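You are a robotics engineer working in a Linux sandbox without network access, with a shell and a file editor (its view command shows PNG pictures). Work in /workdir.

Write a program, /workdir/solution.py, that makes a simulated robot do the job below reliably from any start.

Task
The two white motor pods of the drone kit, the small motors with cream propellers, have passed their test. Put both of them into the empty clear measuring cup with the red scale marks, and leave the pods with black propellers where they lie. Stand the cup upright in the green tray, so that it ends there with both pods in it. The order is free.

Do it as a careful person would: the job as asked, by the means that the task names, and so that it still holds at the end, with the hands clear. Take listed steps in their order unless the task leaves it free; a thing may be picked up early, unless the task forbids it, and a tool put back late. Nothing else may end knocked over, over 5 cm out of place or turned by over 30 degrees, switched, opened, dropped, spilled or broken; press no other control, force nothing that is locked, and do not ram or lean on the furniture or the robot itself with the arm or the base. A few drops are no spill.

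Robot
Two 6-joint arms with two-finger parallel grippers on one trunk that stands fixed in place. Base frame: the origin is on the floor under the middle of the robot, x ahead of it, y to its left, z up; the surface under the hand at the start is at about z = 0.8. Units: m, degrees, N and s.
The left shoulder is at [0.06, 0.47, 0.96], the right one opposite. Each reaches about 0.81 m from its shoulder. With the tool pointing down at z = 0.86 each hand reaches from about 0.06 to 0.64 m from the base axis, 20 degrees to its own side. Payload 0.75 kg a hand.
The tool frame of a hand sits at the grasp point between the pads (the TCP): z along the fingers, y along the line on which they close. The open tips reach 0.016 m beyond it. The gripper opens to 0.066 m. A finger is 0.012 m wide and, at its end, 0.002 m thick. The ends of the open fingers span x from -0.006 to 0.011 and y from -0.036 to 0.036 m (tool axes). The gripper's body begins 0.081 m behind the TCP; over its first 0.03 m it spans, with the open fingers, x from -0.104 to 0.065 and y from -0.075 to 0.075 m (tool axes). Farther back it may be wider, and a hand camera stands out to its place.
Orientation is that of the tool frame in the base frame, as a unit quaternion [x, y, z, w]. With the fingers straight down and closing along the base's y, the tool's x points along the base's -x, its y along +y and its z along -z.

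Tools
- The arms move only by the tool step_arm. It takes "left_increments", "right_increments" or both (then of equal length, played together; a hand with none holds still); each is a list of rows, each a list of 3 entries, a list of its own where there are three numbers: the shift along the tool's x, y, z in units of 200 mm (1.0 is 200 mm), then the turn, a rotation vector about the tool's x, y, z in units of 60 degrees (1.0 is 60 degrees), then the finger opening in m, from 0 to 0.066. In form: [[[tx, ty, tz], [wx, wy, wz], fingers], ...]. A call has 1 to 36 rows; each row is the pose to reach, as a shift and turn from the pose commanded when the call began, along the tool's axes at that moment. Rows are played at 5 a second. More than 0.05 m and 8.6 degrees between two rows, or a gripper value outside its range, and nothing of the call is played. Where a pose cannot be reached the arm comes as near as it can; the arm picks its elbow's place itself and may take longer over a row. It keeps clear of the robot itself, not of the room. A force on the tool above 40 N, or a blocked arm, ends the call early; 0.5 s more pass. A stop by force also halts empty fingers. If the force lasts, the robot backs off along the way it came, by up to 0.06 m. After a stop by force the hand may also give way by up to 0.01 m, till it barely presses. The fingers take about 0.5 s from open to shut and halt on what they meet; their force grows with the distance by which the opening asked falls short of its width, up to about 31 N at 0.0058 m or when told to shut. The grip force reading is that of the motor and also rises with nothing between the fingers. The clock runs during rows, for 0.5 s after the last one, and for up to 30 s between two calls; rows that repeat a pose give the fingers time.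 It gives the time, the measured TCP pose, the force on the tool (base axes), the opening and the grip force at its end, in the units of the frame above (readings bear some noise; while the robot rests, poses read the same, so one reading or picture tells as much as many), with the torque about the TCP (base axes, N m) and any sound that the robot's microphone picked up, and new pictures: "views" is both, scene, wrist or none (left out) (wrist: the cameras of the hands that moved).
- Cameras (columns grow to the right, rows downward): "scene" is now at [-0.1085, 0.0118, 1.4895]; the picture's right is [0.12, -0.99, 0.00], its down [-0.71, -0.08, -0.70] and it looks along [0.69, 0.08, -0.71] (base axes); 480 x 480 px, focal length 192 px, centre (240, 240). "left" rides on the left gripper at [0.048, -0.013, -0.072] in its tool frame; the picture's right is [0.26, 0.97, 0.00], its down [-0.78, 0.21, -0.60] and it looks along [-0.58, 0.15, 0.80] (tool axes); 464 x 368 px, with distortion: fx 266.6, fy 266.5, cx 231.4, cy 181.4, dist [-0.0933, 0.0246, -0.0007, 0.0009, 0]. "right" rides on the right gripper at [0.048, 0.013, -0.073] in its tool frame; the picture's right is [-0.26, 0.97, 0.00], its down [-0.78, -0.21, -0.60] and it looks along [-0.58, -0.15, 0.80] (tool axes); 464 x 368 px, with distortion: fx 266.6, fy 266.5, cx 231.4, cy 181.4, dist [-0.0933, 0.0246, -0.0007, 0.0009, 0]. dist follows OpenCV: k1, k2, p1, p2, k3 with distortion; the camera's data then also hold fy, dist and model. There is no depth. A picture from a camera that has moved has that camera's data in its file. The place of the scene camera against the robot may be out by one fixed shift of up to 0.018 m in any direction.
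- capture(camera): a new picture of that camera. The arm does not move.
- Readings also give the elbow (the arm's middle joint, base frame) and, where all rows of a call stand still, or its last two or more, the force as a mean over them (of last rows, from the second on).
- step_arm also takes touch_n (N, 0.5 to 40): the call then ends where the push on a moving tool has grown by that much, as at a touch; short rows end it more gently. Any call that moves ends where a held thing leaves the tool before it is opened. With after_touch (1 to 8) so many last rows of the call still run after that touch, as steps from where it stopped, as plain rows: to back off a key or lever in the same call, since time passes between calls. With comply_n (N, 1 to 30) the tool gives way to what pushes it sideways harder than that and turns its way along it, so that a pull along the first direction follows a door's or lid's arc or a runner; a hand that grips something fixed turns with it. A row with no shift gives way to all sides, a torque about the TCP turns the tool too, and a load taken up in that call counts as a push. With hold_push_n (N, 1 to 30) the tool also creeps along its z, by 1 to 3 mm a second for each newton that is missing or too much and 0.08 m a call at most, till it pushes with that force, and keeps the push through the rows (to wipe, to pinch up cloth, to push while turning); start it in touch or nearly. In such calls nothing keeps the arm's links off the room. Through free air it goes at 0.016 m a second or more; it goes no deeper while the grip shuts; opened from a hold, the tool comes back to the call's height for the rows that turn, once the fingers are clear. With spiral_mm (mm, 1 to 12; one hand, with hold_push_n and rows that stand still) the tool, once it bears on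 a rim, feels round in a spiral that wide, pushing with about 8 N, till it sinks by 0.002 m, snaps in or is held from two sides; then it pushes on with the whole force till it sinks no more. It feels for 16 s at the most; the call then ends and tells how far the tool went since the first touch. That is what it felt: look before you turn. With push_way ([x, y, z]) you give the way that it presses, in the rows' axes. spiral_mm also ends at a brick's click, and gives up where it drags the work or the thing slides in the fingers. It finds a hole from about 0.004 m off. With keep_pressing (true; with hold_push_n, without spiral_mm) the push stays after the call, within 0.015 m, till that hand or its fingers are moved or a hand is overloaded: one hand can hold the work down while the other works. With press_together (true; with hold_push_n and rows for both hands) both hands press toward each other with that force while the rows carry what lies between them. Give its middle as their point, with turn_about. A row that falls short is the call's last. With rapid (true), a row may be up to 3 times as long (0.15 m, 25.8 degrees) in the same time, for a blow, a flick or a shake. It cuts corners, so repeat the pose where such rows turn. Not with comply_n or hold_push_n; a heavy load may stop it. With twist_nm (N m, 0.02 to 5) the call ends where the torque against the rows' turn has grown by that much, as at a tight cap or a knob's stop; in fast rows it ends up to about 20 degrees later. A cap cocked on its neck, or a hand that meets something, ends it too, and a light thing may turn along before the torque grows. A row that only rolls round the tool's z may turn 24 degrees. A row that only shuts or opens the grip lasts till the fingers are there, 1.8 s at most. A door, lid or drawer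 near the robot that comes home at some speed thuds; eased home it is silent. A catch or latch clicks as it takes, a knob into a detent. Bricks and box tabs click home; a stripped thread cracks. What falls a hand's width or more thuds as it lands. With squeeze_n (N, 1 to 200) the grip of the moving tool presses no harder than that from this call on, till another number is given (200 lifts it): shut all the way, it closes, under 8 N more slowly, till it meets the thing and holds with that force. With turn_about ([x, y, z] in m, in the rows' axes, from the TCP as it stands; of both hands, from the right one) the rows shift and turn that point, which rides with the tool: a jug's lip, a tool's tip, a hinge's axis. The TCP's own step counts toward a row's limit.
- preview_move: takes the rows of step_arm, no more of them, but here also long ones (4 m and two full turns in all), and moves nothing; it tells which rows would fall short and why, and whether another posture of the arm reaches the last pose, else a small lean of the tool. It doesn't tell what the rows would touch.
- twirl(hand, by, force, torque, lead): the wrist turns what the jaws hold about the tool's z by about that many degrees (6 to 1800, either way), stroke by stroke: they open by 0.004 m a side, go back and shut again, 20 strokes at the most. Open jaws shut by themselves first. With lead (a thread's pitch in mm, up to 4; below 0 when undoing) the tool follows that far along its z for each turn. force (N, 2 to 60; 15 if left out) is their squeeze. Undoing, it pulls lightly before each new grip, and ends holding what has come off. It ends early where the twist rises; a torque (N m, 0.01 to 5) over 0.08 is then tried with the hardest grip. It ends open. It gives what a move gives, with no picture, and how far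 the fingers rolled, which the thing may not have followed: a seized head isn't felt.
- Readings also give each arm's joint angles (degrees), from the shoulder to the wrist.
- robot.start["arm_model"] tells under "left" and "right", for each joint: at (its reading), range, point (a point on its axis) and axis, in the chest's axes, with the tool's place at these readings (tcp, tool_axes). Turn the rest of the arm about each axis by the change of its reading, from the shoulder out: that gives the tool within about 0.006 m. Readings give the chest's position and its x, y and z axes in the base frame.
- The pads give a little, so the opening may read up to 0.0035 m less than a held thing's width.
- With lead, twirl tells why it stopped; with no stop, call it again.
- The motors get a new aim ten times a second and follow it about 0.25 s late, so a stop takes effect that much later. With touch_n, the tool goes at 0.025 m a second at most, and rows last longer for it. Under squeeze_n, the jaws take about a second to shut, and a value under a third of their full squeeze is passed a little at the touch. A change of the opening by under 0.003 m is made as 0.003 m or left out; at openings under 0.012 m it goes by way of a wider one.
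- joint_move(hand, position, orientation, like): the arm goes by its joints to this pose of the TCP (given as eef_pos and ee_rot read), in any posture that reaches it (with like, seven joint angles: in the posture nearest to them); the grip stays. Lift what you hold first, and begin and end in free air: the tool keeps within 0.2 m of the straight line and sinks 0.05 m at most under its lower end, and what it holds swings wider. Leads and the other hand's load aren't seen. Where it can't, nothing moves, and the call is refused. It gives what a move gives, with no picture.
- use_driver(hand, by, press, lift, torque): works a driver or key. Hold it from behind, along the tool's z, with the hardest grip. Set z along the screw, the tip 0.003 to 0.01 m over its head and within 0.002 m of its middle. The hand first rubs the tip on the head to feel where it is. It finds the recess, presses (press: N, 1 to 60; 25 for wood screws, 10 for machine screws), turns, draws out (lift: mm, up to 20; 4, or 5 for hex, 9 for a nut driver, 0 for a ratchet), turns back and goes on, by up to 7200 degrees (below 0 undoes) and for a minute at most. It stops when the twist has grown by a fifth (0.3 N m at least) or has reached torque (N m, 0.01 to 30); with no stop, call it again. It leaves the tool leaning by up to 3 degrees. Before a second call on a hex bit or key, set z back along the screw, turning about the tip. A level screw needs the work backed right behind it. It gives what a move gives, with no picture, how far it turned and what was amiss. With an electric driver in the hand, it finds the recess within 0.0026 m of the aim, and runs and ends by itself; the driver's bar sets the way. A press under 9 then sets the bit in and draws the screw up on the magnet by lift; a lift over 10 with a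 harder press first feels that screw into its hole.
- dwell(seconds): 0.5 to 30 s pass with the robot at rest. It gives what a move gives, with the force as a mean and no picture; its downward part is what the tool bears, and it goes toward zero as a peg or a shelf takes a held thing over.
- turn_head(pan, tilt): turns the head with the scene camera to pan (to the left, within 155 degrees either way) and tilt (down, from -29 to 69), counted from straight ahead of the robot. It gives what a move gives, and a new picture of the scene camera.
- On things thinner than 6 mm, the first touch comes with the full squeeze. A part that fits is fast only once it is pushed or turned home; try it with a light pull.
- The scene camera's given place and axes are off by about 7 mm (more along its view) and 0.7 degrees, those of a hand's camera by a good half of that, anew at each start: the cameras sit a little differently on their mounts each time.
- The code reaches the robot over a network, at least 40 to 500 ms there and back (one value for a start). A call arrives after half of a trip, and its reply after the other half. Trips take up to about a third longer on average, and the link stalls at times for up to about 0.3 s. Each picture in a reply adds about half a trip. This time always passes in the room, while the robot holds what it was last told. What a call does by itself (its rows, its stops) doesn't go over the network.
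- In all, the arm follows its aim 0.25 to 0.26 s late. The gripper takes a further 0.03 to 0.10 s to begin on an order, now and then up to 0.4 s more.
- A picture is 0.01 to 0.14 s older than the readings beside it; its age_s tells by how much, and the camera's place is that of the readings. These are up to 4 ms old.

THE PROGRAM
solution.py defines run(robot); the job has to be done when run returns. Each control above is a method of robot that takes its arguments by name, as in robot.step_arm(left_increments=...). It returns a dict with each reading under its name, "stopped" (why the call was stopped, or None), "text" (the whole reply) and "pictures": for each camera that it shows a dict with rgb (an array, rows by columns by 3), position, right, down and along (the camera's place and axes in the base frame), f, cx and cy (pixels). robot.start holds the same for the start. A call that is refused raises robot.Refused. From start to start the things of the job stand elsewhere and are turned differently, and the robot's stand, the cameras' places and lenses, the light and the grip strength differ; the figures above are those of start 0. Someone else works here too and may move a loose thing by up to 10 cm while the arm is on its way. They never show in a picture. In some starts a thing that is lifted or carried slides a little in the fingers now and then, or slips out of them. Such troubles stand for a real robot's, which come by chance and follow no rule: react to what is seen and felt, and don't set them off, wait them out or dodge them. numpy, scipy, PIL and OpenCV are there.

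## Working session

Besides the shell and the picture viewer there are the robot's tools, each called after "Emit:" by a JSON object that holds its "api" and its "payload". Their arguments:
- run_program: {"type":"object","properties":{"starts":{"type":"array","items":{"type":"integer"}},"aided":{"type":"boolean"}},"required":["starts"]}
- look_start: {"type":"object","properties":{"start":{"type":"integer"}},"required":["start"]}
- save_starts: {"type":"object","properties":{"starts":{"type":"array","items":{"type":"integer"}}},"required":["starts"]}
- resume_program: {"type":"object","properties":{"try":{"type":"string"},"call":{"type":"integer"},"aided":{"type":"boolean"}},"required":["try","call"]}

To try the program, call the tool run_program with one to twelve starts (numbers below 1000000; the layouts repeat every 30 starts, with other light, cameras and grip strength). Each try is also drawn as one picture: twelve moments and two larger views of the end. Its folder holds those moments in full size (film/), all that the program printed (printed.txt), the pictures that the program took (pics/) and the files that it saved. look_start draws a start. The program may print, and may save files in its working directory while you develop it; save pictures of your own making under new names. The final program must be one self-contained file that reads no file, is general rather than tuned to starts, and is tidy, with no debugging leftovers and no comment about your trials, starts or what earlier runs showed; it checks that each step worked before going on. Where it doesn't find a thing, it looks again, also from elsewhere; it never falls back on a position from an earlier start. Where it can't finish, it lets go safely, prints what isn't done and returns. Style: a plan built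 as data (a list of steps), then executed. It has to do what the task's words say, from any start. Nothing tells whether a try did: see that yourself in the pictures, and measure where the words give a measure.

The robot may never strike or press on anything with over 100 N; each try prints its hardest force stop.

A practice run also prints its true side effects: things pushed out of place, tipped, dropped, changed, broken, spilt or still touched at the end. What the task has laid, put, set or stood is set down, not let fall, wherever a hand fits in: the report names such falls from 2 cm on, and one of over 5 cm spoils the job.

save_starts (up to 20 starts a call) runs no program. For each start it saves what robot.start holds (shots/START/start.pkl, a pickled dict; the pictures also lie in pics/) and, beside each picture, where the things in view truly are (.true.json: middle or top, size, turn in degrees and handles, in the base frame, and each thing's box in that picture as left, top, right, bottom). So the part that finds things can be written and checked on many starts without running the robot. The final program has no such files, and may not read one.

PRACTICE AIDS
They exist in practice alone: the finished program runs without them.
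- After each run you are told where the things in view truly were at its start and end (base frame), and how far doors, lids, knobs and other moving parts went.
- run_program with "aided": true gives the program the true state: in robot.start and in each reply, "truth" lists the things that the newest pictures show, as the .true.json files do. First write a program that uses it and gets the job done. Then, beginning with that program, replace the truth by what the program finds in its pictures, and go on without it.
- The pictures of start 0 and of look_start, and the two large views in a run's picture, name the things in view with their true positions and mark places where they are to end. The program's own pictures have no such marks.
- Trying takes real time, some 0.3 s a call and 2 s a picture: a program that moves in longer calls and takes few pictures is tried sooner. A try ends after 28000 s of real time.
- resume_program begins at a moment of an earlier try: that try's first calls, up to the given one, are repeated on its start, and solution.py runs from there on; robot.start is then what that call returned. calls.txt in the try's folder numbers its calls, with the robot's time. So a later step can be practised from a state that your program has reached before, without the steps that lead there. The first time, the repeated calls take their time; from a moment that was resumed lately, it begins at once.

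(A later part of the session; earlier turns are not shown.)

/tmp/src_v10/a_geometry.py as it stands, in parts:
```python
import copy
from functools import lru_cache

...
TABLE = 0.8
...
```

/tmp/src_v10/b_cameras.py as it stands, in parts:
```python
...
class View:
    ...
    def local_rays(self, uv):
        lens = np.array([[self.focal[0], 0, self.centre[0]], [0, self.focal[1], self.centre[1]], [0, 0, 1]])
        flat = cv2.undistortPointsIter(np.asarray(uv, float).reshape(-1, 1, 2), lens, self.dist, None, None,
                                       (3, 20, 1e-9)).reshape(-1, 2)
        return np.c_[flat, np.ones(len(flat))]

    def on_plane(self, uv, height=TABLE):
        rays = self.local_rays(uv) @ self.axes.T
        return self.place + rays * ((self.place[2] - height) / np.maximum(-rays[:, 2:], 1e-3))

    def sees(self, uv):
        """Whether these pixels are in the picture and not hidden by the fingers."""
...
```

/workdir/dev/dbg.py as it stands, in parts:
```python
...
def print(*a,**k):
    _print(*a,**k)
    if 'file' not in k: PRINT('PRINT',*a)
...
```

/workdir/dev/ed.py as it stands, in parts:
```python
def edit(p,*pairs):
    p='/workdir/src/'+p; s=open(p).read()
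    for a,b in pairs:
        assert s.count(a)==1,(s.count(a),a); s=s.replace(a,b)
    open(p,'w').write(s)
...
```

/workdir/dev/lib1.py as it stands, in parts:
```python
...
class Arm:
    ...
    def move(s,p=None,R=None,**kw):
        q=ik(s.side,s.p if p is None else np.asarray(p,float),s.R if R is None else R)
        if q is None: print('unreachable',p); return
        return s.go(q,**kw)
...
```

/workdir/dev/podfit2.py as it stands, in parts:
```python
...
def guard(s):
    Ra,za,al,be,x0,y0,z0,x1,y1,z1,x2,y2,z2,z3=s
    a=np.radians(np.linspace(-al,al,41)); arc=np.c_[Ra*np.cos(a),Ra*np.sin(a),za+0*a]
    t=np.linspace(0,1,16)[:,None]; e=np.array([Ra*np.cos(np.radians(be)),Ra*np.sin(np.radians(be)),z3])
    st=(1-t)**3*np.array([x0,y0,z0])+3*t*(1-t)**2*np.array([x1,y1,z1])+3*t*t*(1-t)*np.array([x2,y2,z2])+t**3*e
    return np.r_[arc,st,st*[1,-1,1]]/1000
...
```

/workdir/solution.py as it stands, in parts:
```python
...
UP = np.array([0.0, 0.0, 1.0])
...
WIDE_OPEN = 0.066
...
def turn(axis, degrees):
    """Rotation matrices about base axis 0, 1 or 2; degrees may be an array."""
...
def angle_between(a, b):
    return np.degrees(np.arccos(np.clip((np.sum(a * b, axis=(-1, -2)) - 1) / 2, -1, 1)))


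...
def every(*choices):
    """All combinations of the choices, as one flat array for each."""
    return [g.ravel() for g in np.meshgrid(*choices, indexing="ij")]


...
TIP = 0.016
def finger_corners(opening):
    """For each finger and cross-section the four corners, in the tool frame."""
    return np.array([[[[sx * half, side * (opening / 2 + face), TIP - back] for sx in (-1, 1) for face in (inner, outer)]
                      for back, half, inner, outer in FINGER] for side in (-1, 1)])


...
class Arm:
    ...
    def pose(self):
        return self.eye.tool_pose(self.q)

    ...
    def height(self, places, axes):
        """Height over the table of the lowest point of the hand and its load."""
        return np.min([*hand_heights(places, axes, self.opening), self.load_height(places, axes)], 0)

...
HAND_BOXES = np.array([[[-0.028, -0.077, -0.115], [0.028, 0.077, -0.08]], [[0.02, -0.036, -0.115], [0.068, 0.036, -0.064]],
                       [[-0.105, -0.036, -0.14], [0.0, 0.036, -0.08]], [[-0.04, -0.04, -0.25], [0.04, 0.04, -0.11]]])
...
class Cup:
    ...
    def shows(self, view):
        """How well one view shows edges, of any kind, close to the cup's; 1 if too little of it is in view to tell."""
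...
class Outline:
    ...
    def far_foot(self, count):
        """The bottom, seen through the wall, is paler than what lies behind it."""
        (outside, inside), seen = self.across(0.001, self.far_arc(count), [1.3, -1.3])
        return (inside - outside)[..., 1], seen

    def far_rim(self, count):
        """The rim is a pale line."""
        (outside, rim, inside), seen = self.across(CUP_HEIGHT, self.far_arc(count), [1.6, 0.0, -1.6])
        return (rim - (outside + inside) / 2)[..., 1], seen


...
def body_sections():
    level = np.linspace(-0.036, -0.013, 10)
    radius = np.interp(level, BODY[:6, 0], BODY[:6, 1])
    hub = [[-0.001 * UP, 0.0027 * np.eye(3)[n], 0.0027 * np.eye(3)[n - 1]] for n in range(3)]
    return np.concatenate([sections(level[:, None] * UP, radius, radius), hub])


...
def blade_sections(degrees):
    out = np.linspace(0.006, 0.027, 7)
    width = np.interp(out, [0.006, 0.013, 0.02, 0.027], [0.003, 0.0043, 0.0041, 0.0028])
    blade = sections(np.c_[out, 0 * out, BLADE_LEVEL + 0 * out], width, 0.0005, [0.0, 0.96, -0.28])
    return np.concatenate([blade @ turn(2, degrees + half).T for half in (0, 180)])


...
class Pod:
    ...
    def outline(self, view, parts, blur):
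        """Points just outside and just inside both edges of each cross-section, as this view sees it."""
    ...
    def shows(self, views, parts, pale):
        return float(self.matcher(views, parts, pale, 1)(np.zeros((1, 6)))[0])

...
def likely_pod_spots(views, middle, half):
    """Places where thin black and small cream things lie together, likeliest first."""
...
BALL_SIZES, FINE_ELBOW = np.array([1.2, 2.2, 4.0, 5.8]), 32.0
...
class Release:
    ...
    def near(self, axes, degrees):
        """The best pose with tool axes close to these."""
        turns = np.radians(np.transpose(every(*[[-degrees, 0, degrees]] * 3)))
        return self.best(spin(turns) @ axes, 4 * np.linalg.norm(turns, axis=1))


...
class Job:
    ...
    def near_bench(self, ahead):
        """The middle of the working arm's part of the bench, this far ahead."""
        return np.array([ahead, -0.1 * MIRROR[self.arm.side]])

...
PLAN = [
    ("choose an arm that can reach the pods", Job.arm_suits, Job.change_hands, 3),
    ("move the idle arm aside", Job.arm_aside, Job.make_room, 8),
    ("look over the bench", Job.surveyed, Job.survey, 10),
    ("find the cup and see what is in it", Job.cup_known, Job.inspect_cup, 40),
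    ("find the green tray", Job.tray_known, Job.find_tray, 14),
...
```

```bash
cd /workdir/dev; cat > e11.py <<'EOF'
from ed import *
edit('b_cameras.py',('''    def on_plane(self, uv, height=TABLE):
        rays = self.local_rays(uv) @ self.axes.T
        return self.place + rays * ((self.place[2] - height) / np.maximum(-rays[:, 2:], 1e-3))

''',''))
edit('a_geometry.py',('import copy\n','''"""Stand the clear measuring cup in the green tray and put the two white motor pods into it.

One arm does the job. It finds things with its hand camera, which it calibrates on marks of the bench, and
takes each pod by its guard. The steps, each with the check that it holds, are listed in PLAN at the end.
Lengths are in metres and angles in degrees; a pose is a place and a matrix whose columns are the axes.
"""
import copy
'''))
EOF
python e11.py; python final.py; awk 'length>120{print NR": "$0}' ../solution.py
```

```text
1896 lines; longest 129
unused def run
391:     return np.array([[[[sx * half, side * (opening / 2 + face), TIP - back] for sx in (-1, 1) for face in (inner, outer)]
533:             rows = int(max(np.linalg.norm(pose[0] - here[0]) / step, angle_between(pose[1], here[1]) / (300 * step))) + 1
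544:         """Take out what the soft joints have left of a move. Small moves scatter too, so each try asks a little less."""
575:         """Postures that show a place past the fingers and their load, with the line of sight and the drawback of each."""
576:         side, tilt, roll, farther = every(np.arange(-60, 61, 20), np.arange(0, 73, 6), np.arange(-165, 166, 15), [0, 0.04, 0.08])
603: HAND_BOXES = np.array([[[-0.028, -0.077, -0.115], [0.028, 0.077, -0.08]], [[0.02, -0.036, -0.115], [0.068, 0.036, -0.064]],
633:     corners = np.concatenate([np.transpose(every(*box.T)) for box in HAND_BOXES] + [finger_corners(WIDE_OPEN).reshape(-1, 3)])
657:         return np.c_[self.place + np.c_[radius * np.cos(angle), radius * np.sin(angle), height], np.full(len(height), 0.001)]
724:                                               (outline.far_foot(count), 0.07, 0.55), (outline.far_rim(count), 0.042, 0.3)):
913:         rest = self.shows(views, body_sections(), self.white) + self.shows(views, blade_sections(self.blade), self.white)
933:     """A white pod in the tool frame, held by its guard, which can slide and roll between the pads but stays between them."""
942:         super().__init__(arc[nearest] * [1, 0, 1] + flatten @ (pod.place - arc[nearest]), flatten @ pod.axes, pod.blade, True)
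987:     """Likely poses of pods in a box: arcs through places that look dark and thin from all sides, with a white body if asked."""
1061:     """The expected pods as they now lie in the cup. One that the other half hides is sought in what is left in sight."""
1070:     return [pod for pod, at in zip(found, balances) if np.linalg.norm((at - cup.place)[:2]) < 0.05 and at[2] > TABLE + 0.03]
1135:         """How well the green in one view, however pale through the cup, fills the tray's outline; 1 if too little is in view."""
1223:     x, y, azimuth, tilt, roll = every(*[np.arange(-0.1, 0.11, 0.05)] * 2, np.arange(0, 360, 20), np.arange(0, 71, 10), [0, 180])
1279:         height = np.where(out < rim - size, (out + size - foot) * top / (rim - foot), np.where(out < rim + 1 + size, on_rim, 0))
1296:         fingers = np.c_[across * (half - 0.001), side * (RELEASE_OPENING / 2 + outer - 0.0014), TIP - back, 0 * back + 0.0012]
1301:         """Joint room with these tool axes, from over the cup down into it and out again; fine moves need a bent elbow."""
1303:         room = np.min([self.arm.ease(places + way, axes, FINE_ELBOW) for way in (0.0, 0.05 * UP, -0.04 * axes[..., 2])], 0)
1333:         """The best pose of all. A guard that lies on the other stays high, so the first pod leaves room to turn the second."""
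1334:         yaw, forth, sideways = every(np.arange(0, 360, 10), np.radians(np.arange(-32, 33, 8)), np.radians(np.arange(-42, 47, 8)))
1358:     rooms = [np.min([arm.ease(places + way, axes) for way in (0.0, CUP_LIFT * UP, -0.06 * axes[..., 2])], 0) for places in ends]
1368:                 score = 2000 * min(gap, 0.004) + 0.3 * min(rooms[0][n], 15) + 0.4 * min(rooms[1][m], 15) + 100 * height[n]
1551:             self.pod_hints, self.overview_searched = likely_pod_spots(self.overview, self.near_bench(0.5), 0.36)[:3], True
1573:         """Check that the cup stands where it stood. A doubt calls for a better look, which settles doubts of its kind."""
1580:         """Look down at the cup from close by the posture that the arm is bound for, without holding a pod high over it."""
1727:         """This pod, given in the tool frame, leaves the fingers: look for it on the bench, and in the cup if that is near."""
1787:         """Carry the cup at a height that clears the tray's wall, and make sure of that height shortly before the end."""
1799:         """Bring the cup down to where it stands with the tool at this pose, and tell how far it has stayed above that."""
```

```bash
cd /workdir/dev; cp ../solution.py /tmp/before.py; cat > e12.py <<'EOF'
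import glob
pairs=[
('''    return np.array([[[[sx * half, side * (opening / 2 + face), TIP - back] for sx in (-1, 1) for face in (inner, outer)]
''','''    return np.array([[[[sx * half, side * (opening / 2 + face), TIP - back]
                       for sx in (-1, 1) for face in (inner, outer)]
'''),
('''            rows = int(max(np.linalg.norm(pose[0] - here[0]) / step, angle_between(pose[1], here[1]) / (300 * step))) + 1
''','''            rows = int(max(np.linalg.norm(pose[0] - here[0]) / step,
                           angle_between(pose[1], here[1]) / (300 * step))) + 1
'''),
('Take out what the soft joints have left of a move. Small moves scatter too, so each try asks a little less.','Take out what the soft joints have left of a move. Small moves scatter too, so each try asks less.'),
('Postures that show a place past the fingers and their load, with the line of sight and the drawback of each.','Postures that show a place past the fingers and their load, each with its line of sight and drawback.'),
('''every(np.arange(-60, 61, 20), np.arange(0, 73, 6), np.arange(-165, 166, 15), [0, 0.04, 0.08])
''','''every(np.arange(-60, 61, 20), np.arange(0, 73, 6), np.arange(-165, 166, 15),
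                                          [0, 0.04, 0.08])
'''),
('''HAND_BOXES = np.array([[[-0.028, -0.077, -0.115], [0.028, 0.077, -0.08]], [[0.02, -0.036, -0.115], [0.068, 0.036, -0.064]],
                       [[-0.105, -0.036, -0.14], [0.0, 0.036, -0.08]], [[-0.04, -0.04, -0.25], [0.04, 0.04, -0.11]]])
''','''HAND_BOXES = np.array([[[-0.028, -0.077, -0.115], [0.028, 0.077, -0.08]],
                       [[0.02, -0.036, -0.115], [0.068, 0.036, -0.064]],
                       [[-0.105, -0.036, -0.14], [0.0, 0.036, -0.08]],
                       [[-0.04, -0.04, -0.25], [0.04, 0.04, -0.11]]])
'''),
('''for box in HAND_BOXES] + [finger_corners(WIDE_OPEN).reshape(-1, 3)])
''','''for box in HAND_BOXES]
                             + [finger_corners(WIDE_OPEN).reshape(-1, 3)])
'''),
('''radius * np.sin(angle), height], np.full(len(height), 0.001)]
''','''radius * np.sin(angle), height],
                     np.full(len(height), 0.001)]
'''),
('''(outline.far_foot(count), 0.07, 0.55), (outline.far_rim(count), 0.042, 0.3)):
''','''(outline.far_foot(count), 0.07, 0.55),
                                              (outline.far_rim(count), 0.042, 0.3)):
'''),
('''        rest = self.shows(views, body_sections(), self.white) + self.shows(views, blade_sections(self.blade), self.white)
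''','''        rest = (self.shows(views, body_sections(), self.white)
                + self.shows(views, blade_sections(self.blade), self.white))
'''),
('A white pod in the tool frame, held by its guard, which can slide and roll between the pads but stays between them.','A white pod in the tool frame, held by its guard, which can slide and roll between the pads.'),
('''flatten @ (pod.place - arc[nearest]), flatten @ pod.axes, pod.blade, True)
''','''flatten @ (pod.place - arc[nearest]), flatten @ pod.axes,
                         pod.blade, True)
'''),
('Likely poses of pods in a box: arcs through places that look dark and thin from all sides, with a white body if asked.','Likely poses of pods in a box: arcs that look dark and thin from all sides, with a white body if asked.'),
('The expected pods as they now lie in the cup. One that the other half hides is sought in what is left in sight.','The expected pods as they now lie in the cup. A half hidden one is sought in what the other leaves in sight.'),
('''    return [pod for pod, at in zip(found, balances) if np.linalg.norm''','''    return [pod for pod, at in zip(found, balances)
            if np.linalg.norm'''),
("How well the green in one view, however pale through the cup, fills the tray's outline; 1 if too little is in view.","How well green, however pale through the cup, fills the tray's outline; 1 if too little is in view."),
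('''* 2, np.arange(0, 360, 20), np.arange(0, 71, 10), [0, 180])
''','''* 2, np.arange(0, 360, 20),
                                      np.arange(0, 71, 10), [0, 180])
'''),
('''* top / (rim - foot), np.where(out < rim + 1 + size, on_rim, 0))
''','''* top / (rim - foot),
                          np.where(out < rim + 1 + size, on_rim, 0))
'''),
('''+ outer - 0.0014), TIP - back, 0 * back + 0.0012]
''','''+ outer - 0.0014), TIP - back,
                        0 * back + 0.0012]
'''),
('Joint room with these tool axes, from over the cup down into it and out again; fine moves need a bent elbow.','Joint room with these tool axes, down into the cup and out again; fine moves need a bent elbow.'),
('''axes, FINE_ELBOW) for way in (0.0, 0.05 * UP,''','''axes, FINE_ELBOW)
                       for way in (0.0, 0.05 * UP,'''),
('The best pose of all. A guard that lies on the other stays high, so the first pod leaves room to turn the second.','The best pose of all. The second guard is to lie beside the first, not on it, so leave room to turn.'),
('''np.radians(np.arange(-32, 33, 8)), np.radians(np.arange(-42, 47, 8)))
''','''np.radians(np.arange(-32, 33, 8)),
                                     np.radians(np.arange(-42, 47, 8)))
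'''),
('''-0.06 * axes[..., 2])], 0) for places in ends]
''','''-0.06 * axes[..., 2])], 0)
             for places in ends]
'''),
('''                score = 2000 * min(gap, 0.004) + 0.3 * min(rooms[0][n], 15) + 0.4 * min(rooms[1][m], 15) + 100 * height[n]
''','''                score = (2000 * min(gap, 0.004) + 0.3 * min(rooms[0][n], 15) + 0.4 * min(rooms[1][m], 15)
                         + 100 * height[n])
'''),
('''            self.pod_hints, self.overview_searched = likely_pod_spots(self.overview, self.near_bench(0.5), 0.36)[:3], True
''','''            self.pod_hints = likely_pod_spots(self.overview, self.near_bench(0.5), 0.36)[:3]
            self.overview_searched = True
'''),
('Check that the cup stands where it stood. A doubt calls for a better look, which settles doubts of its kind.','Check that the cup stands where it stood. A doubt calls for a better look, which settles its like.'),
('Look down at the cup from close by the posture that the arm is bound for, without holding a pod high over it.','Look at the cup from near the posture that the arm is bound for, without holding a pod high over it.'),
('This pod, given in the tool frame, leaves the fingers: look for it on the bench, and in the cup if that is near.','This pod (in the tool frame) leaves the fingers: look for it on the bench, and in the cup if that is near.'),
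("Carry the cup at a height that clears the tray's wall, and make sure of that height shortly before the end.","Carry the cup at a height that clears the tray's wall, and check that height shortly before the end."),
('Bring the cup down to where it stands with the tool at this pose, and tell how far it has stayed above that.','Bring the cup down to where it stands with the tool at this pose; tell how far it has stayed above that.'),
]
F={f:open(f).read() for f in glob.glob('../src/*.py')}
for a,b in pairs:
    hits=[f for f in F if a in F[f]]
    assert len(hits)==1 and F[hits[0]].count(a)==1,(a,hits)
    F[hits[0]]=F[hits[0]].replace(a,b)
for f,s in F.items(): open(f,'w').write(s)
EOF
python e12.py; python final.py; awk 'length>120{print NR": "$0}' ../solution.py
python - <<'EOF'
import ast,difflib
def norm(f):
    t=ast.parse(open(f).read())
    for n in ast.walk(t):
        if isinstance(n,(ast.FunctionDef,ast.ClassDef,ast.Module)) and ast.get_docstring(n): n.body=n.body[1:] or [ast.Pass()]
    return ast.unparse(t).splitlines()
print('\n'.join(difflib.unified_diff(norm('/tmp/before.py'),norm('/workdir/solution.py'),n=0,lineterm='')))
EOF
grep -n "#" ../solution.py
```

```text
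1915 lines; longest 120
unused def run
--- 
+++ 
@@ -1293 +1293,2 @@
-            self.pod_hints, self.overview_searched = (likely_pod_spots(self.overview, self.near_bench(0.5), 0.36)[:3], True)
+            self.pod_hints = likely_pod_spots(self.overview, self.near_bench(0.5), 0.36)[:3]
+            self.overview_searched = True
33:# ---------------------------------------------------------------- geometry
123:# ---------------------------------------------------------------- cameras
383:# Cross-sections of a finger: distance back from the tip, half width, inner and outer face.
396:# ---------------------------------------------------------------- arms
554:                break  # Something is in the way.
605:# Lower and upper corners, in the tool frame, of the gripper's slide, camera, motor and wrist.
645:# ---------------------------------------------------------------- the cup
755:# ---------------------------------------------------------------- the pods
756:# A pod's frame has its origin at the propeller's hub, z along the shaft and x toward the middle of the guard.
1084:# ---------------------------------------------------------------- searching the bench
1177:# ---------------------------------------------------------------- choosing grasps and releases
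1397:# ---------------------------------------------------------------- the job
1424:    # What holds at present
1464:    # Looking
1609:    # The pods
1763:    # The cup
1839:    # Ending, and mishaps
1883:# Each step: what it is for, how to tell that this holds, what to do otherwise, and how often that may be tried.
```

Emit:
{"api": "run_program", "payload": {"starts": [207,208,209,212,217,222,223]}}

```text
start 207: the program ran to its end; ended at 425 s after 177 calls; force stops 0; side effects: none; picture: runs/045_start207/film.png
truly, at the start (base frame, m): white clockwise motor pod middle [0.654, 0.119, 0.82], turned 2.0 degrees; measuring cup middle [0.318, 0.014, 0.84], turned -17.0 degrees; white clockwise motor pod middle [0.578, 0.052, 0.816], turned -63.0 degrees; green pass tray top [0.419, -0.136, 0.803], turned 109.0 degrees; pass tray middle [0.419, -0.136, 0.811], turned 109.0 degrees; torn arm card middle [0.515, 0.678, 0.801], turned -96.0 degrees; micro plug middle [0.478, 0.056, 0.802], turned -93.0 degrees; arm card middle [0.532, -0.074, 0.801], turned -88.0 degrees; zip bag middle [0.508, 0.068, 0.803], its own corners [[0.462, 0.1, 0.804], [0.458, 0.042, 0.805], [0.552, 0.036, 0.802], [0.556, 0.094, 0.805]], 100% lying open; charging lead middle [0.507, 0.07, 0.801]; USB plug middle [0.518, 0.074, 0.803], turned -124.0 degrees; remote throttle middle [0.642, 0.602, 0.836], slid to 0.0 (shut 0.0, open 0.036); reject tray middle [0.64, 0.85, 0.811], turned -90.0 degrees; propeller middle [0.586, 0.073, 0.821], turned to 0.0 degrees (shut 0.0, open 360.0); remote power key middle [0.643, 0.548, 0.831], slid to -0.0 (shut 0.0, open 0.002); arm card middle [0.497, 0.184, 0.804], turned 177.0 degrees
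truly, at the end (base frame, m): white clockwise motor pod middle [0.422, -0.136, 0.874], turned -144.0 degrees; measuring cup middle [0.421, -0.136, 0.844], turned -17.0 degrees; white clockwise motor pod middle [0.415, -0.134, 0.866], turned -106.0 degrees; green pass tray top [0.419, -0.136, 0.803], turned 109.0 degrees; flight hub middle [0.55, 0.4, 0.809], turned -90.0 degrees; charger mode slider middle [0.602, -0.416, 0.838], slid to 0.0 (shut 0.0, open 0.032); guide cover middle [0.56, 0.191, 0.803], turned to -0.0 degrees (shut 0.0, open 178.0); arm card middle [0.597, 0.192, 0.804], turned -180.0 degrees; arm card middle [0.591, 0.181, 0.806], turned 180.0 degrees; arm card middle [0.497, 0.184, 0.804], turned 177.0 degrees; charger start key middle [0.603, -0.486, 0.833], slid to -0.0 (shut 0.0, open 0.002); mixing pot middle [0.7, 0.25, 0.82], turned -90.0 degrees; flight cell middle [0.51, -0.452, 0.804], turned 6.0 degrees; flight cell middle [0.518, -0.396, 0.804], turned -7.0 degrees; flight cell middle [0.518, -0.508, 0.804], turned 19.0 degrees; black anticlockwise motor pod middle [0.589, 0.116, 0.821], turned 87.0 degrees
truly, parts that move: remote throttle slides from 0 (shut) to 36 (open) mm: 0 at the start, 0 to 0 on the way, 0 at the end; propeller turns from 0 (shut) to 360 (open) degrees: 0 at the start, 0 to 5.2 on the way, 1.3 at the end; remote power key slides from 0 (shut) to 2 (open) mm: -0 at the start, -0 to -0 on the way, -0 at the end; charger mode slider slides from 0 (shut) to 32 (open) mm: 0 at the start, 0 to 0 on the way, 0 at the end; throttle dial turns from 0 (shut) to 120 (open) degrees: 0 at the start, 0 to 0 on the way, 0 at the end; thrust stand switch turns from 0 (shut) to 24 (open) degrees: 0 at the start, 0 to 0 on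 the way, 0 at the end; guide cover turns from 0 (shut) to 178 (open) degrees: -0 at the start, -0 to -0 on the way, -0 at the end; hub power key slides from 0 (shut) to 2 (open) mm: -0 at the start, -0 to -0 on the way, -0 at the end
Both white pods are in the cup, and the cup stands in the tray.

start 208: the program ran to its end; ended at 488 s after 185 calls; force stops 0; side effects: none; picture: runs/045_start208/film.png
truly, at the start (base frame, m): white clockwise motor pod middle [0.654, 0.069, 0.82], turned 2.0 degrees; measuring cup middle [0.418, -0.019, 0.84], turned 11.0 degrees; white clockwise motor pod middle [0.578, 0.002, 0.816], turned -63.0 degrees; green pass tray top [0.314, -0.17, 0.803], turned 178.0 degrees; pass tray middle [0.314, -0.17, 0.811], turned 178.0 degrees; micro plug middle [0.478, 0.006, 0.802], turned -93.0 degrees; arm card middle [0.497, 0.134, 0.804], turned 177.0 degrees; arm card middle [0.532, -0.125, 0.801], turned -88.0 degrees; zip bag middle [0.508, 0.018, 0.803], its own corners [[0.462, 0.05, 0.804], [0.458, -0.008, 0.805], [0.552, -0.014, 0.802], [0.556, 0.044, 0.805]], 100% lying open; charging lead middle [0.507, 0.02, 0.801]; USB plug middle [0.518, 0.024, 0.803], turned -124.0 degrees; guide cover middle [0.56, 0.14, 0.803], turned to -0.0 degrees (shut 0.0, open 178.0); build guide middle [0.56, 0.14, 0.802], turned -86.0 degrees; propeller middle [0.586, 0.023, 0.821], turned to 0.0 degrees (shut 0.0, open 360.0); hub power key middle [0.523, 0.323, 0.806], slid to -0.0 (shut 0.0, open 0.002); black anticlockwise motor pod middle [0.589, 0.066, 0.821], turned 87.0 degrees
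truly, at the end (base frame, m): white clockwise motor pod middle [0.299, -0.168, 0.875], turned -88.0 degrees; measuring cup middle [0.313, -0.172, 0.844], turned 11.0 degrees; white clockwise motor pod middle [0.316, -0.174, 0.866], turned -121.0 degrees; green pass tray top [0.314, -0.17, 0.803], turned 178.0 degrees; flight hub middle [0.55, 0.35, 0.809], turned -90.0 degrees; charger mode slider middle [0.602, -0.466, 0.838], slid to 0.0 (shut 0.0, open 0.032); flight cell middle [0.518, -0.446, 0.804], turned -7.0 degrees; guide cover middle [0.56, 0.14, 0.803], turned to -0.0 degrees (shut 0.0, open 178.0); arm card middle [0.597, 0.142, 0.804], turned -180.0 degrees; mixing pot middle [0.7, 0.2, 0.82], turned -90.0 degrees; flight cell middle [0.51, -0.502, 0.804], turned 6.0 degrees; arm card middle [0.591, 0.131, 0.806], turned 180.0 degrees; throttle dial middle [0.6, -0.32, 0.852], turned to 0.0 degrees (shut 0.0, open 120.0); arm card middle [0.497, 0.134, 0.804], turned 177.0 degrees; charger start key middle [0.603, -0.536, 0.833], slid to -0.0 (shut 0.0, open 0.002); flight cell middle [0.518, -0.558, 0.804], turned 19.0 degrees
truly, parts that move: guide cover turns from 0 (shut) to 178 (open) degrees: -0 at the start, -0 to -0 on the way, -0 at the end; propeller turns from 0 (shut) to 360 (open) degrees: 0 at the start, 0 to 41.8 on the way, 1.3 at the end; hub power key slides from 0 (shut) to 2 (open) mm: -0 at the start, -0 to -0 on the way, -0 at the end; throttle dial turns from 0 (shut) to 120 (open) degrees: 0 at the start, 0 to 0 on the way, 0 at the end; thrust stand switch turns from 0 (shut) to 24 (open) degrees: 0 at the start, 0 to 0 on the way, 0 at the end; test key slides from 0 (shut) to 2 (open) mm: -0 at the start, -0 to -0 on the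 way, -0 at the end; charger mode slider slides from 0 (shut) to 32 (open) mm: 0 at the start, 0 to 0 on the way, 0 at the end; propeller turns from 0 (shut) to 360 (open) degrees: 0 at the start, 0 to 0.7 on the way, 0.7 at the end
Trying to put it into the cup: the pod has slid in the fingers.
Both white pods are in the cup, and the cup stands in the tray.

start 209: the program ran to its end; ended at 603 s after 220 calls; force stops 0; side effects: none; picture: runs/045_start209/film.png
truly, at the start (base frame, m): measuring cup middle [0.353, 0.295, 0.84], turned -167.0 degrees; white clockwise motor pod middle [0.628, 0.102, 0.816], turned -63.0 degrees; green pass tray top [0.342, -0.11, 0.803], turned 142.0 degrees; pass tray middle [0.342, -0.11, 0.811], turned 142.0 degrees; hub power key middle [0.573, 0.423, 0.806], slid to -0.0 (shut 0.0, open 0.002); flight hub middle [0.6, 0.45, 0.809], turned -90.0 degrees; arm card middle [0.547, 0.234, 0.804], turned 177.0 degrees; guide cover middle [0.61, 0.241, 0.803], turned to -0.0 degrees (shut 0.0, open 178.0); build guide middle [0.61, 0.241, 0.802], turned -86.0 degrees; pair key middle [0.693, 0.568, 0.831], slid to -0.0 (shut 0.0, open 0.002); arm card middle [0.641, 0.231, 0.806], turned 180.0 degrees; arm card middle [0.582, -0.024, 0.801], turned -88.0 degrees; remote power key middle [0.693, 0.598, 0.831], slid to -0.0 (shut 0.0, open 0.002); zip bag middle [0.558, 0.118, 0.803], its own corners [[0.512, 0.15, 0.804], [0.508, 0.092, 0.805], [0.602, 0.086, 0.802], [0.606, 0.144, 0.805]], 100% lying open; charging lead middle [0.557, 0.12, 0.801]; USB plug middle [0.568, 0.124, 0.803], turned -124.0 degrees
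truly, at the end (base frame, m): white clockwise motor pod middle [0.342, -0.115, 0.877], turned -147.0 degrees; measuring cup middle [0.341, -0.114, 0.844], turned -170.0 degrees; white clockwise motor pod middle [0.339, -0.115, 0.866], turned -107.0 degrees; green pass tray top [0.342, -0.11, 0.803], turned 142.0 degrees; arm card middle [0.547, 0.234, 0.804], turned 177.0 degrees; guide cover middle [0.61, 0.241, 0.803], turned to -0.0 degrees (shut 0.0, open 178.0); arm card middle [0.641, 0.231, 0.806], turned 180.0 degrees; charger start key middle [0.653, -0.436, 0.833], slid to -0.0 (shut 0.0, open 0.002); charger mode slider middle [0.652, -0.366, 0.838], slid to 0.0 (shut 0.0, open 0.032); flight cell middle [0.56, -0.402, 0.804], turned 6.0 degrees; flight cell middle [0.568, -0.458, 0.804], turned 19.0 degrees; flight cell middle [0.56, -0.514, 0.804], turned 32.0 degrees; flight cell middle [0.568, -0.346, 0.804], turned -7.0 degrees; flight hub middle [0.6, 0.45, 0.809], turned -90.0 degrees; zip bag middle [0.558, 0.118, 0.803], its own corners [[0.512, 0.15, 0.804], [0.508, 0.092, 0.805], [0.602, 0.086, 0.804], [0.606, 0.144, 0.805]], 100% lying open; cell charger middle [0.69, -0.4, 0.817], turned -90.0 degrees
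truly, parts that move: hub power key slides from 0 (shut) to 2 (open) mm: -0 at the start, -0 to -0 on the way, -0 at the end; guide cover turns from 0 (shut) to 178 (open) degrees: -0 at the start, -0 to -0 on the way, -0 at the end; pair key slides from 0 (shut) to 2 (open) mm: -0 at the start, -0 to -0 on the way, -0 at the end; remote power key slides from 0 (shut) to 2 (open) mm: -0 at the start, -0 to -0 on the way, -0 at the end; charger start key slides from 0 (shut) to 2 (open) mm: -0 at the start, -0 to -0 on the way, -0 at the end; charger mode slider slides from 0 (shut) to 32 (open) mm: 0 at the start, 0 to 0 on the way, 0 at the end; throttle dial turns from 0 (shut) to 120 (open) degrees: 0 at the start, 0 to 0 on the way, 0 at the end; propeller turns from 0 (shut) to 360 (open) degrees: 1.3 at the start, 0 to 14.1 on the way, 0 at the end
Trying to stand the cup in the tray: the tray may have been moved.
Both white pods are in the cup, and the cup stands in the tray.

start 212: the program ran to its end; ended at 402 s after 169 calls; force stops 0; side effects: none; picture: runs/045_start212/film.png
truly, at the start (base frame, m): white clockwise motor pod middle [0.654, 0.069, 0.82], turned 2.0 degrees; measuring cup middle [0.402, 0.049, 0.84], turned 82.0 degrees; white clockwise motor pod middle [0.578, 0.002, 0.816], turned -63.0 degrees; green pass tray top [0.261, -0.111, 0.803], turned 73.0 degrees; pass tray middle [0.261, -0.111, 0.811], turned 73.0 degrees; arm card middle [0.497, 0.134, 0.804], turned 177.0 degrees; micro plug middle [0.478, 0.006, 0.802], turned -93.0 degrees; zip bag middle [0.508, 0.018, 0.803], its own corners [[0.462, 0.05, 0.804], [0.458, -0.008, 0.805], [0.552, -0.014, 0.802], [0.556, 0.044, 0.805]], 100%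 lying open; charging lead middle [0.507, 0.02, 0.801]; guide cover middle [0.56, 0.14, 0.803], turned to -0.0 degrees (shut 0.0, open 178.0); build guide middle [0.56, 0.14, 0.802], turned -86.0 degrees; USB plug middle [0.518, 0.024, 0.803], turned -124.0 degrees; hub power key middle [0.523, 0.323, 0.806], slid to -0.0 (shut 0.0, open 0.002); parts list middle [0.565, 0.139, 0.8], its own corners [[0.487, 0.187, 0.8], [0.494, 0.08, 0.8], [0.644, 0.09, 0.8], [0.636, 0.198, 0.8]], 100% lying open; arm card middle [0.591, 0.131, 0.806], turned 180.0 degrees; arm card middle [0.597, 0.142, 0.804], turned -180.0 degrees
truly, at the end (base frame, m): white clockwise motor pod middle [0.258, -0.113, 0.877], turned 166.0 degrees; measuring cup middle [0.262, -0.112, 0.844], turned 81.0 degrees; white clockwise motor pod middle [0.268, -0.113, 0.865], turned -105.0 degrees; green pass tray top [0.261, -0.111, 0.803], turned 73.0 degrees; flight hub middle [0.55, 0.35, 0.809], turned -90.0 degrees; guide cover middle [0.56, 0.14, 0.803], turned to -0.0 degrees (shut 0.0, open 178.0); arm card middle [0.597, 0.142, 0.804], turned -180.0 degrees; mixing pot middle [0.7, 0.2, 0.82], turned -90.0 degrees; arm card middle [0.591, 0.131, 0.806], turned 180.0 degrees; arm card middle [0.497, 0.134, 0.804], turned 177.0 degrees; charger mode slider middle [0.602, -0.466, 0.838], slid to 0.0 (shut 0.0, open 0.032); throttle dial middle [0.6, -0.32, 0.852], turned to 0.0 degrees (shut 0.0, open 120.0); flight cell middle [0.518, -0.446, 0.804], turned -7.0 degrees; flight cell middle [0.51, -0.502, 0.804], turned 6.0 degrees; charger start key middle [0.603, -0.536, 0.833], slid to -0.0 (shut 0.0, open 0.002); track tester middle [0.77, 0.32, 0.827], turned -90.0 degrees
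truly, parts that move: guide cover turns from 0 (shut) to 178 (open) degrees: -0 at the start, -0 to -0 on the way, -0 at the end; hub power key slides from 0 (shut) to 2 (open) mm: -0 at the start, -0 to -0 on the way, -0 at the end; throttle dial turns from 0 (shut) to 120 (open) degrees: 0 at the start, 0 to 0 on the way, 0 at the end; charger start key slides from 0 (shut) to 2 (open) mm: -0 at the start, -0 to -0 on the way, -0 at the end; thrust stand switch turns from 0 (shut) to 24 (open) degrees: 0 at the start, 0 to 0 on the way, 0 at the end; pair key slides from 0 (shut) to 2 (open) mm: -0 at the start, -0 to -0 on the way, -0 at the end; test key slides from 0 (shut) to 2 (open) mm: -0 at the start, -0 to -0 on the way, -0 at the end; charger mode slider slides from 0 (shut) to 32 (open) mm: 0 at the start, 0 to 0 on the way, 0 at the end
Both white pods are in the cup, and the cup stands in the tray.

start 217: the program ran to its end; ended at 432 s after 176 calls; force stops 0; side effects: none; picture: runs/045_start217/film.png
truly, at the start (base frame, m): white clockwise motor pod middle [0.654, 0.169, 0.82], turned 2.0 degrees; measuring cup middle [0.353, 0.25, 0.84], turned 4.0 degrees; white clockwise motor pod middle [0.578, 0.102, 0.816], turned -63.0 degrees; green pass tray top [0.356, -0.114, 0.803], turned 18.0 degrees; pass tray middle [0.356, -0.114, 0.811], turned 18.0 degrees; micro plug middle [0.478, 0.106, 0.802], turned -93.0 degrees; arm card middle [0.532, -0.025, 0.801], turned -88.0 degrees; zip bag middle [0.508, 0.118, 0.803], its own corners [[0.462, 0.15, 0.804], [0.458, 0.092, 0.805], [0.552, 0.086, 0.802], [0.556, 0.144, 0.805]], 100% lying open; charging lead middle [0.507, 0.12, 0.801]; USB plug middle [0.518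, 0.124, 0.803], turned -124.0 degrees; arm card middle [0.497, 0.234, 0.804], turned 177.0 degrees; propeller middle [0.586, 0.123, 0.821], turned to 0.0 degrees (shut 0.0, open 360.0); drone canopy middle [0.618, 0.061, 0.809], turned -90.0 degrees; guide cover middle [0.56, 0.24, 0.803], turned to -0.0 degrees (shut 0.0, open 178.0); build guide middle [0.56, 0.24, 0.802], turned -86.0 degrees; throttle dial middle [0.6, -0.22, 0.852], turned to 0.0 degrees (shut 0.0, open 120.0)
truly, at the end (base frame, m): white clockwise motor pod middle [0.357, -0.105, 0.877], turned -167.0 degrees; measuring cup middle [0.354, -0.109, 0.844], turned -4.0 degrees; white clockwise motor pod middle [0.352, -0.105, 0.865], turned -115.0 degrees; green pass tray top [0.356, -0.114, 0.803], turned 18.0 degrees; charger start key middle [0.603, -0.436, 0.833], slid to -0.0 (shut 0.0, open 0.002); charger mode slider middle [0.602, -0.366, 0.838], slid to 0.0 (shut 0.0, open 0.032); guide cover middle [0.56, 0.24, 0.803], turned to -0.0 degrees (shut 0.0, open 178.0); arm card middle [0.591, 0.231, 0.806], turned 180.0 degrees; arm card middle [0.597, 0.242, 0.804], turned -180.0 degrees; arm card middle [0.497, 0.234, 0.804], turned 177.0 degrees; black anticlockwise motor pod middle [0.589, 0.166, 0.821], turned 87.0 degrees; cell charger middle [0.64, -0.4, 0.817], turned -90.0 degrees; flight cell middle [0.518, -0.458, 0.804], turned 19.0 degrees; mixing pot middle [0.7, 0.3, 0.82], turned -90.0 degrees; flight cell middle [0.51, -0.402, 0.804], turned 6.0 degrees; flight cell middle [0.518, -0.346, 0.804], turned -7.0 degrees
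truly, parts that move: propeller turns from 0 (shut) to 360 (open) degrees: 0 at the start, 0 to 8.1 on the way, -0 at the end; guide cover turns from 0 (shut) to 178 (open) degrees: -0 at the start, -0 to -0 on the way, -0 at the end; throttle dial turns from 0 (shut) to 120 (open) degrees: 0 at the start, 0 to 0 on the way, 0 at the end; charger start key slides from 0 (shut) to 2 (open) mm: -0 at the start, -0 to -0 on the way, -0 at the end; bottom third parts cabinet drawer slides from 0 (shut) to 125 (open) mm: 0 at the start, 0 to 0 on the way, 0 at the end; bench scale tare button slides from 0 (shut) to 2 (open) mm: -0 at the start, -0 to -0 on the way, -0 at the end; propeller turns from 0 (shut) to 360 (open) degrees: 1.3 at the start, 1.3 to 1.3 on the way, 1.3 at the end; propeller turns from 0 (shut) to 360 (open) degrees: 0 at the start, 0 to 0 on the way, 0 at the end
Both white pods are in the cup, and the cup stands in the tray.

start 222: the program ran to its end; ended at 534 s after 213 calls; force stops 0; side effects: none; picture: runs/045_start222/film.png
truly, at the start (base frame, m): measuring cup middle [0.248, 0.001, 0.84], turned 136.0 degrees; white clockwise motor pod middle [0.578, 0.002, 0.816], turned -63.0 degrees; green pass tray top [0.347, -0.128, 0.803], turned -59.0 degrees; pass tray middle [0.347, -0.128, 0.811], turned -59.0 degrees; torn arm card middle [0.515, 0.628, 0.801], turned -96.0 degrees; reject tray middle [0.64, 0.8, 0.811], turned -90.0 degrees; arm card middle [0.532, -0.124, 0.801], turned -88.0 degrees; zip bag middle [0.508, 0.018, 0.803], its own corners [[0.462, 0.05, 0.804], [0.458, -0.008, 0.805], [0.552, -0.014, 0.802], [0.556, 0.044, 0.805]], 100% lying open
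truly, at the end (base frame, m): white clockwise motor pod middle [0.348, -0.131, 0.875], turned -156.0 degrees; measuring cup middle [0.348, -0.13, 0.844], turned 144.0 degrees; white clockwise motor pod middle [0.341, -0.126, 0.866], turned -123.0 degrees; green pass tray top [0.347, -0.128, 0.803], turned -59.0 degrees; flight hub middle [0.55, 0.35, 0.809], turned -90.0 degrees; guide cover middle [0.56, 0.141, 0.803], turned to -0.0 degrees (shut 0.0, open 178.0); arm card middle [0.597, 0.142, 0.804], turned -180.0 degrees; mixing pot middle [0.7, 0.2, 0.82], turned -90.0 degrees; arm card middle [0.591, 0.131, 0.806], turned 180.0 degrees; arm card middle [0.497, 0.134, 0.804], turned 177.0 degrees; charger mode slider middle [0.602, -0.466, 0.838], slid to 0.0 (shut 0.0, open 0.032); flight cell middle [0.518, -0.446, 0.804], turned -7.0 degrees; track tester middle [0.77, 0.32, 0.827], turned -90.0 degrees; throttle dial middle [0.6, -0.32, 0.852], turned to 0.0 degrees (shut 0.0, open 120.0); flight cell middle [0.51, -0.502, 0.804], turned 6.0 degrees; bench remote middle [0.679, 0.51, 0.814], turned -90.0 degrees
truly, parts that move: throttle dial turns from 0 (shut) to 120 (open) degrees: 0 at the start, 0 to 0 on the way, 0 at the end; thrust stand switch turns from 0 (shut) to 24 (open) degrees: 0 at the start, 0 to 0 on the way, 0 at the end; guide cover turns from 0 (shut) to 178 (open) degrees: -0 at the start, -0 to -0 on the way, -0 at the end; propeller turns from 0 (shut) to 360 (open) degrees: 0 at the start, 0 to 21.8 on the way, -0 at the end; hub power key slides from 0 (shut) to 2 (open) mm: -0 at the start, -0 to -0 on the way, -0 at the end; charger mode slider slides from 0 (shut) to 32 (open) mm: 0 at the start, 0 to 0 on the way, 0 at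 the end; propeller turns from 0 (shut) to 360 (open) degrees: 0 at the start, 0 to 1.2 on the way, 1.2 at the end; propeller turns from 0 (shut) to 360 (open) degrees: 1.3 at the start, 1.3 to 1.3 on the way, 1.3 at the end
Trying to find the cup and see what is in it: the cup has been moved.
Trying to put it into the cup: the pod has slid in the fingers.
Both white pods are in the cup, and the cup stands in the tray.

start 223: the program ran to its end; ended at 499 s after 208 calls; force stops 0; side effects: none; picture: runs/045_start223/film.png
truly, at the start (base frame, m): white clockwise motor pod middle [0.654, 0.119, 0.82], turned 2.0 degrees; measuring cup middle [0.232, 0.078, 0.84], turned 0.0 degrees; white clockwise motor pod middle [0.578, 0.052, 0.816], turned -63.0 degrees; green pass tray top [0.425, -0.144, 0.803], turned 121.0 degrees; pass tray middle [0.425, -0.144, 0.811], turned 121.0 degrees; arm card middle [0.497, 0.184, 0.804], turned 177.0 degrees; arm card middle [0.532, -0.075, 0.801], turned -88.0 degrees; zip bag middle [0.508, 0.068, 0.803], its own corners [[0.462, 0.1, 0.804], [0.458, 0.042, 0.805], [0.552, 0.036, 0.802], [0.556, 0.094, 0.805]], 100% lying open; charging lead middle [0.507, 0.07, 0.801]; USB plug middle [0.518, 0.074, 0.803], turned -124.0 degrees; guide cover middle [0.56, 0.19, 0.803], turned to -0.0 degrees (shut 0.0, open 178.0); build guide middle [0.56, 0.19, 0.802], turned -86.0 degrees; propeller middle [0.586, 0.073, 0.821], turned to 0.0 degrees (shut 0.0, open 360.0); black anticlockwise motor pod middle [0.589, 0.116, 0.821], turned 87.0 degrees; arm card middle [0.591, 0.181, 0.806], turned 180.0 degrees; arm card middle [0.597, 0.192, 0.804], turned -180.0 degrees
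truly, at the end (base frame, m): white clockwise motor pod middle [0.428, -0.146, 0.874], turned -130.0 degrees; measuring cup middle [0.427, -0.145, 0.844], turned 0.0 degrees; white clockwise motor pod middle [0.42, -0.144, 0.865], turned -100.0 degrees; green pass tray top [0.425, -0.144, 0.803], turned 121.0 degrees; charger mode slider middle [0.602, -0.416, 0.838], slid to 0.0 (shut 0.0, open 0.032); guide cover middle [0.56, 0.19, 0.803], turned to -0.0 degrees (shut 0.0, open 178.0); flight hub middle [0.55, 0.4, 0.809], turned -90.0 degrees; arm card middle [0.597, 0.192, 0.804], turned -180.0 degrees; arm card middle [0.591, 0.181, 0.806], turned 180.0 degrees; arm card middle [0.497, 0.184, 0.804], turned 177.0 degrees; charger start key middle [0.603, -0.486, 0.833], slid to -0.0 (shut 0.0, open 0.002); flight cell middle [0.51, -0.452, 0.804], turned 6.0 degrees; flight cell middle [0.518, -0.396, 0.804], turned -7.0 degrees; mixing pot middle [0.7, 0.25, 0.82], turned -90.0 degrees; flight cell middle [0.518, -0.508, 0.804], turned 19.0 degrees; black anticlockwise motor pod middle [0.589, 0.116, 0.821], turned 87.0 degrees
truly, parts that move: guide cover turns from 0 (shut) to 178 (open) degrees: -0 at the start, -0 to -0 on the way, -0 at the end; propeller turns from 0 (shut) to 360 (open) degrees: 0 at the start, 0 to 14 on the way, 0.1 at the end; throttle dial turns from 0 (shut) to 120 (open) degrees: 0 at the start, 0 to 0 on the way, 0 at the end; thrust stand switch turns from 0 (shut) to 24 (open) degrees: 0 at the start, 0 to 0 on the way, 0 at the end; hub power key slides from 0 (shut) to 2 (open) mm: -0 at the start, -0 to -0 on the way, -0 at the end; charger mode slider slides from 0 (shut) to 32 (open) mm: 0 at the start, 0 to 0 on the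 way, 0 at the end; propeller turns from 0 (shut) to 360 (open) degrees: 0 at the start, 0 to 0 on the way, 0 at the end; propeller turns from 0 (shut) to 360 (open) degrees: 1.3 at the start, 1.3 to 1.3 on the way, 1.3 at the end
Trying to take hold of the cup: the cup may have been moved.
Trying to find the cup and see what is in it: the cup has been moved.
Both white pods are in the cup, and the cup stands in the tray.
```

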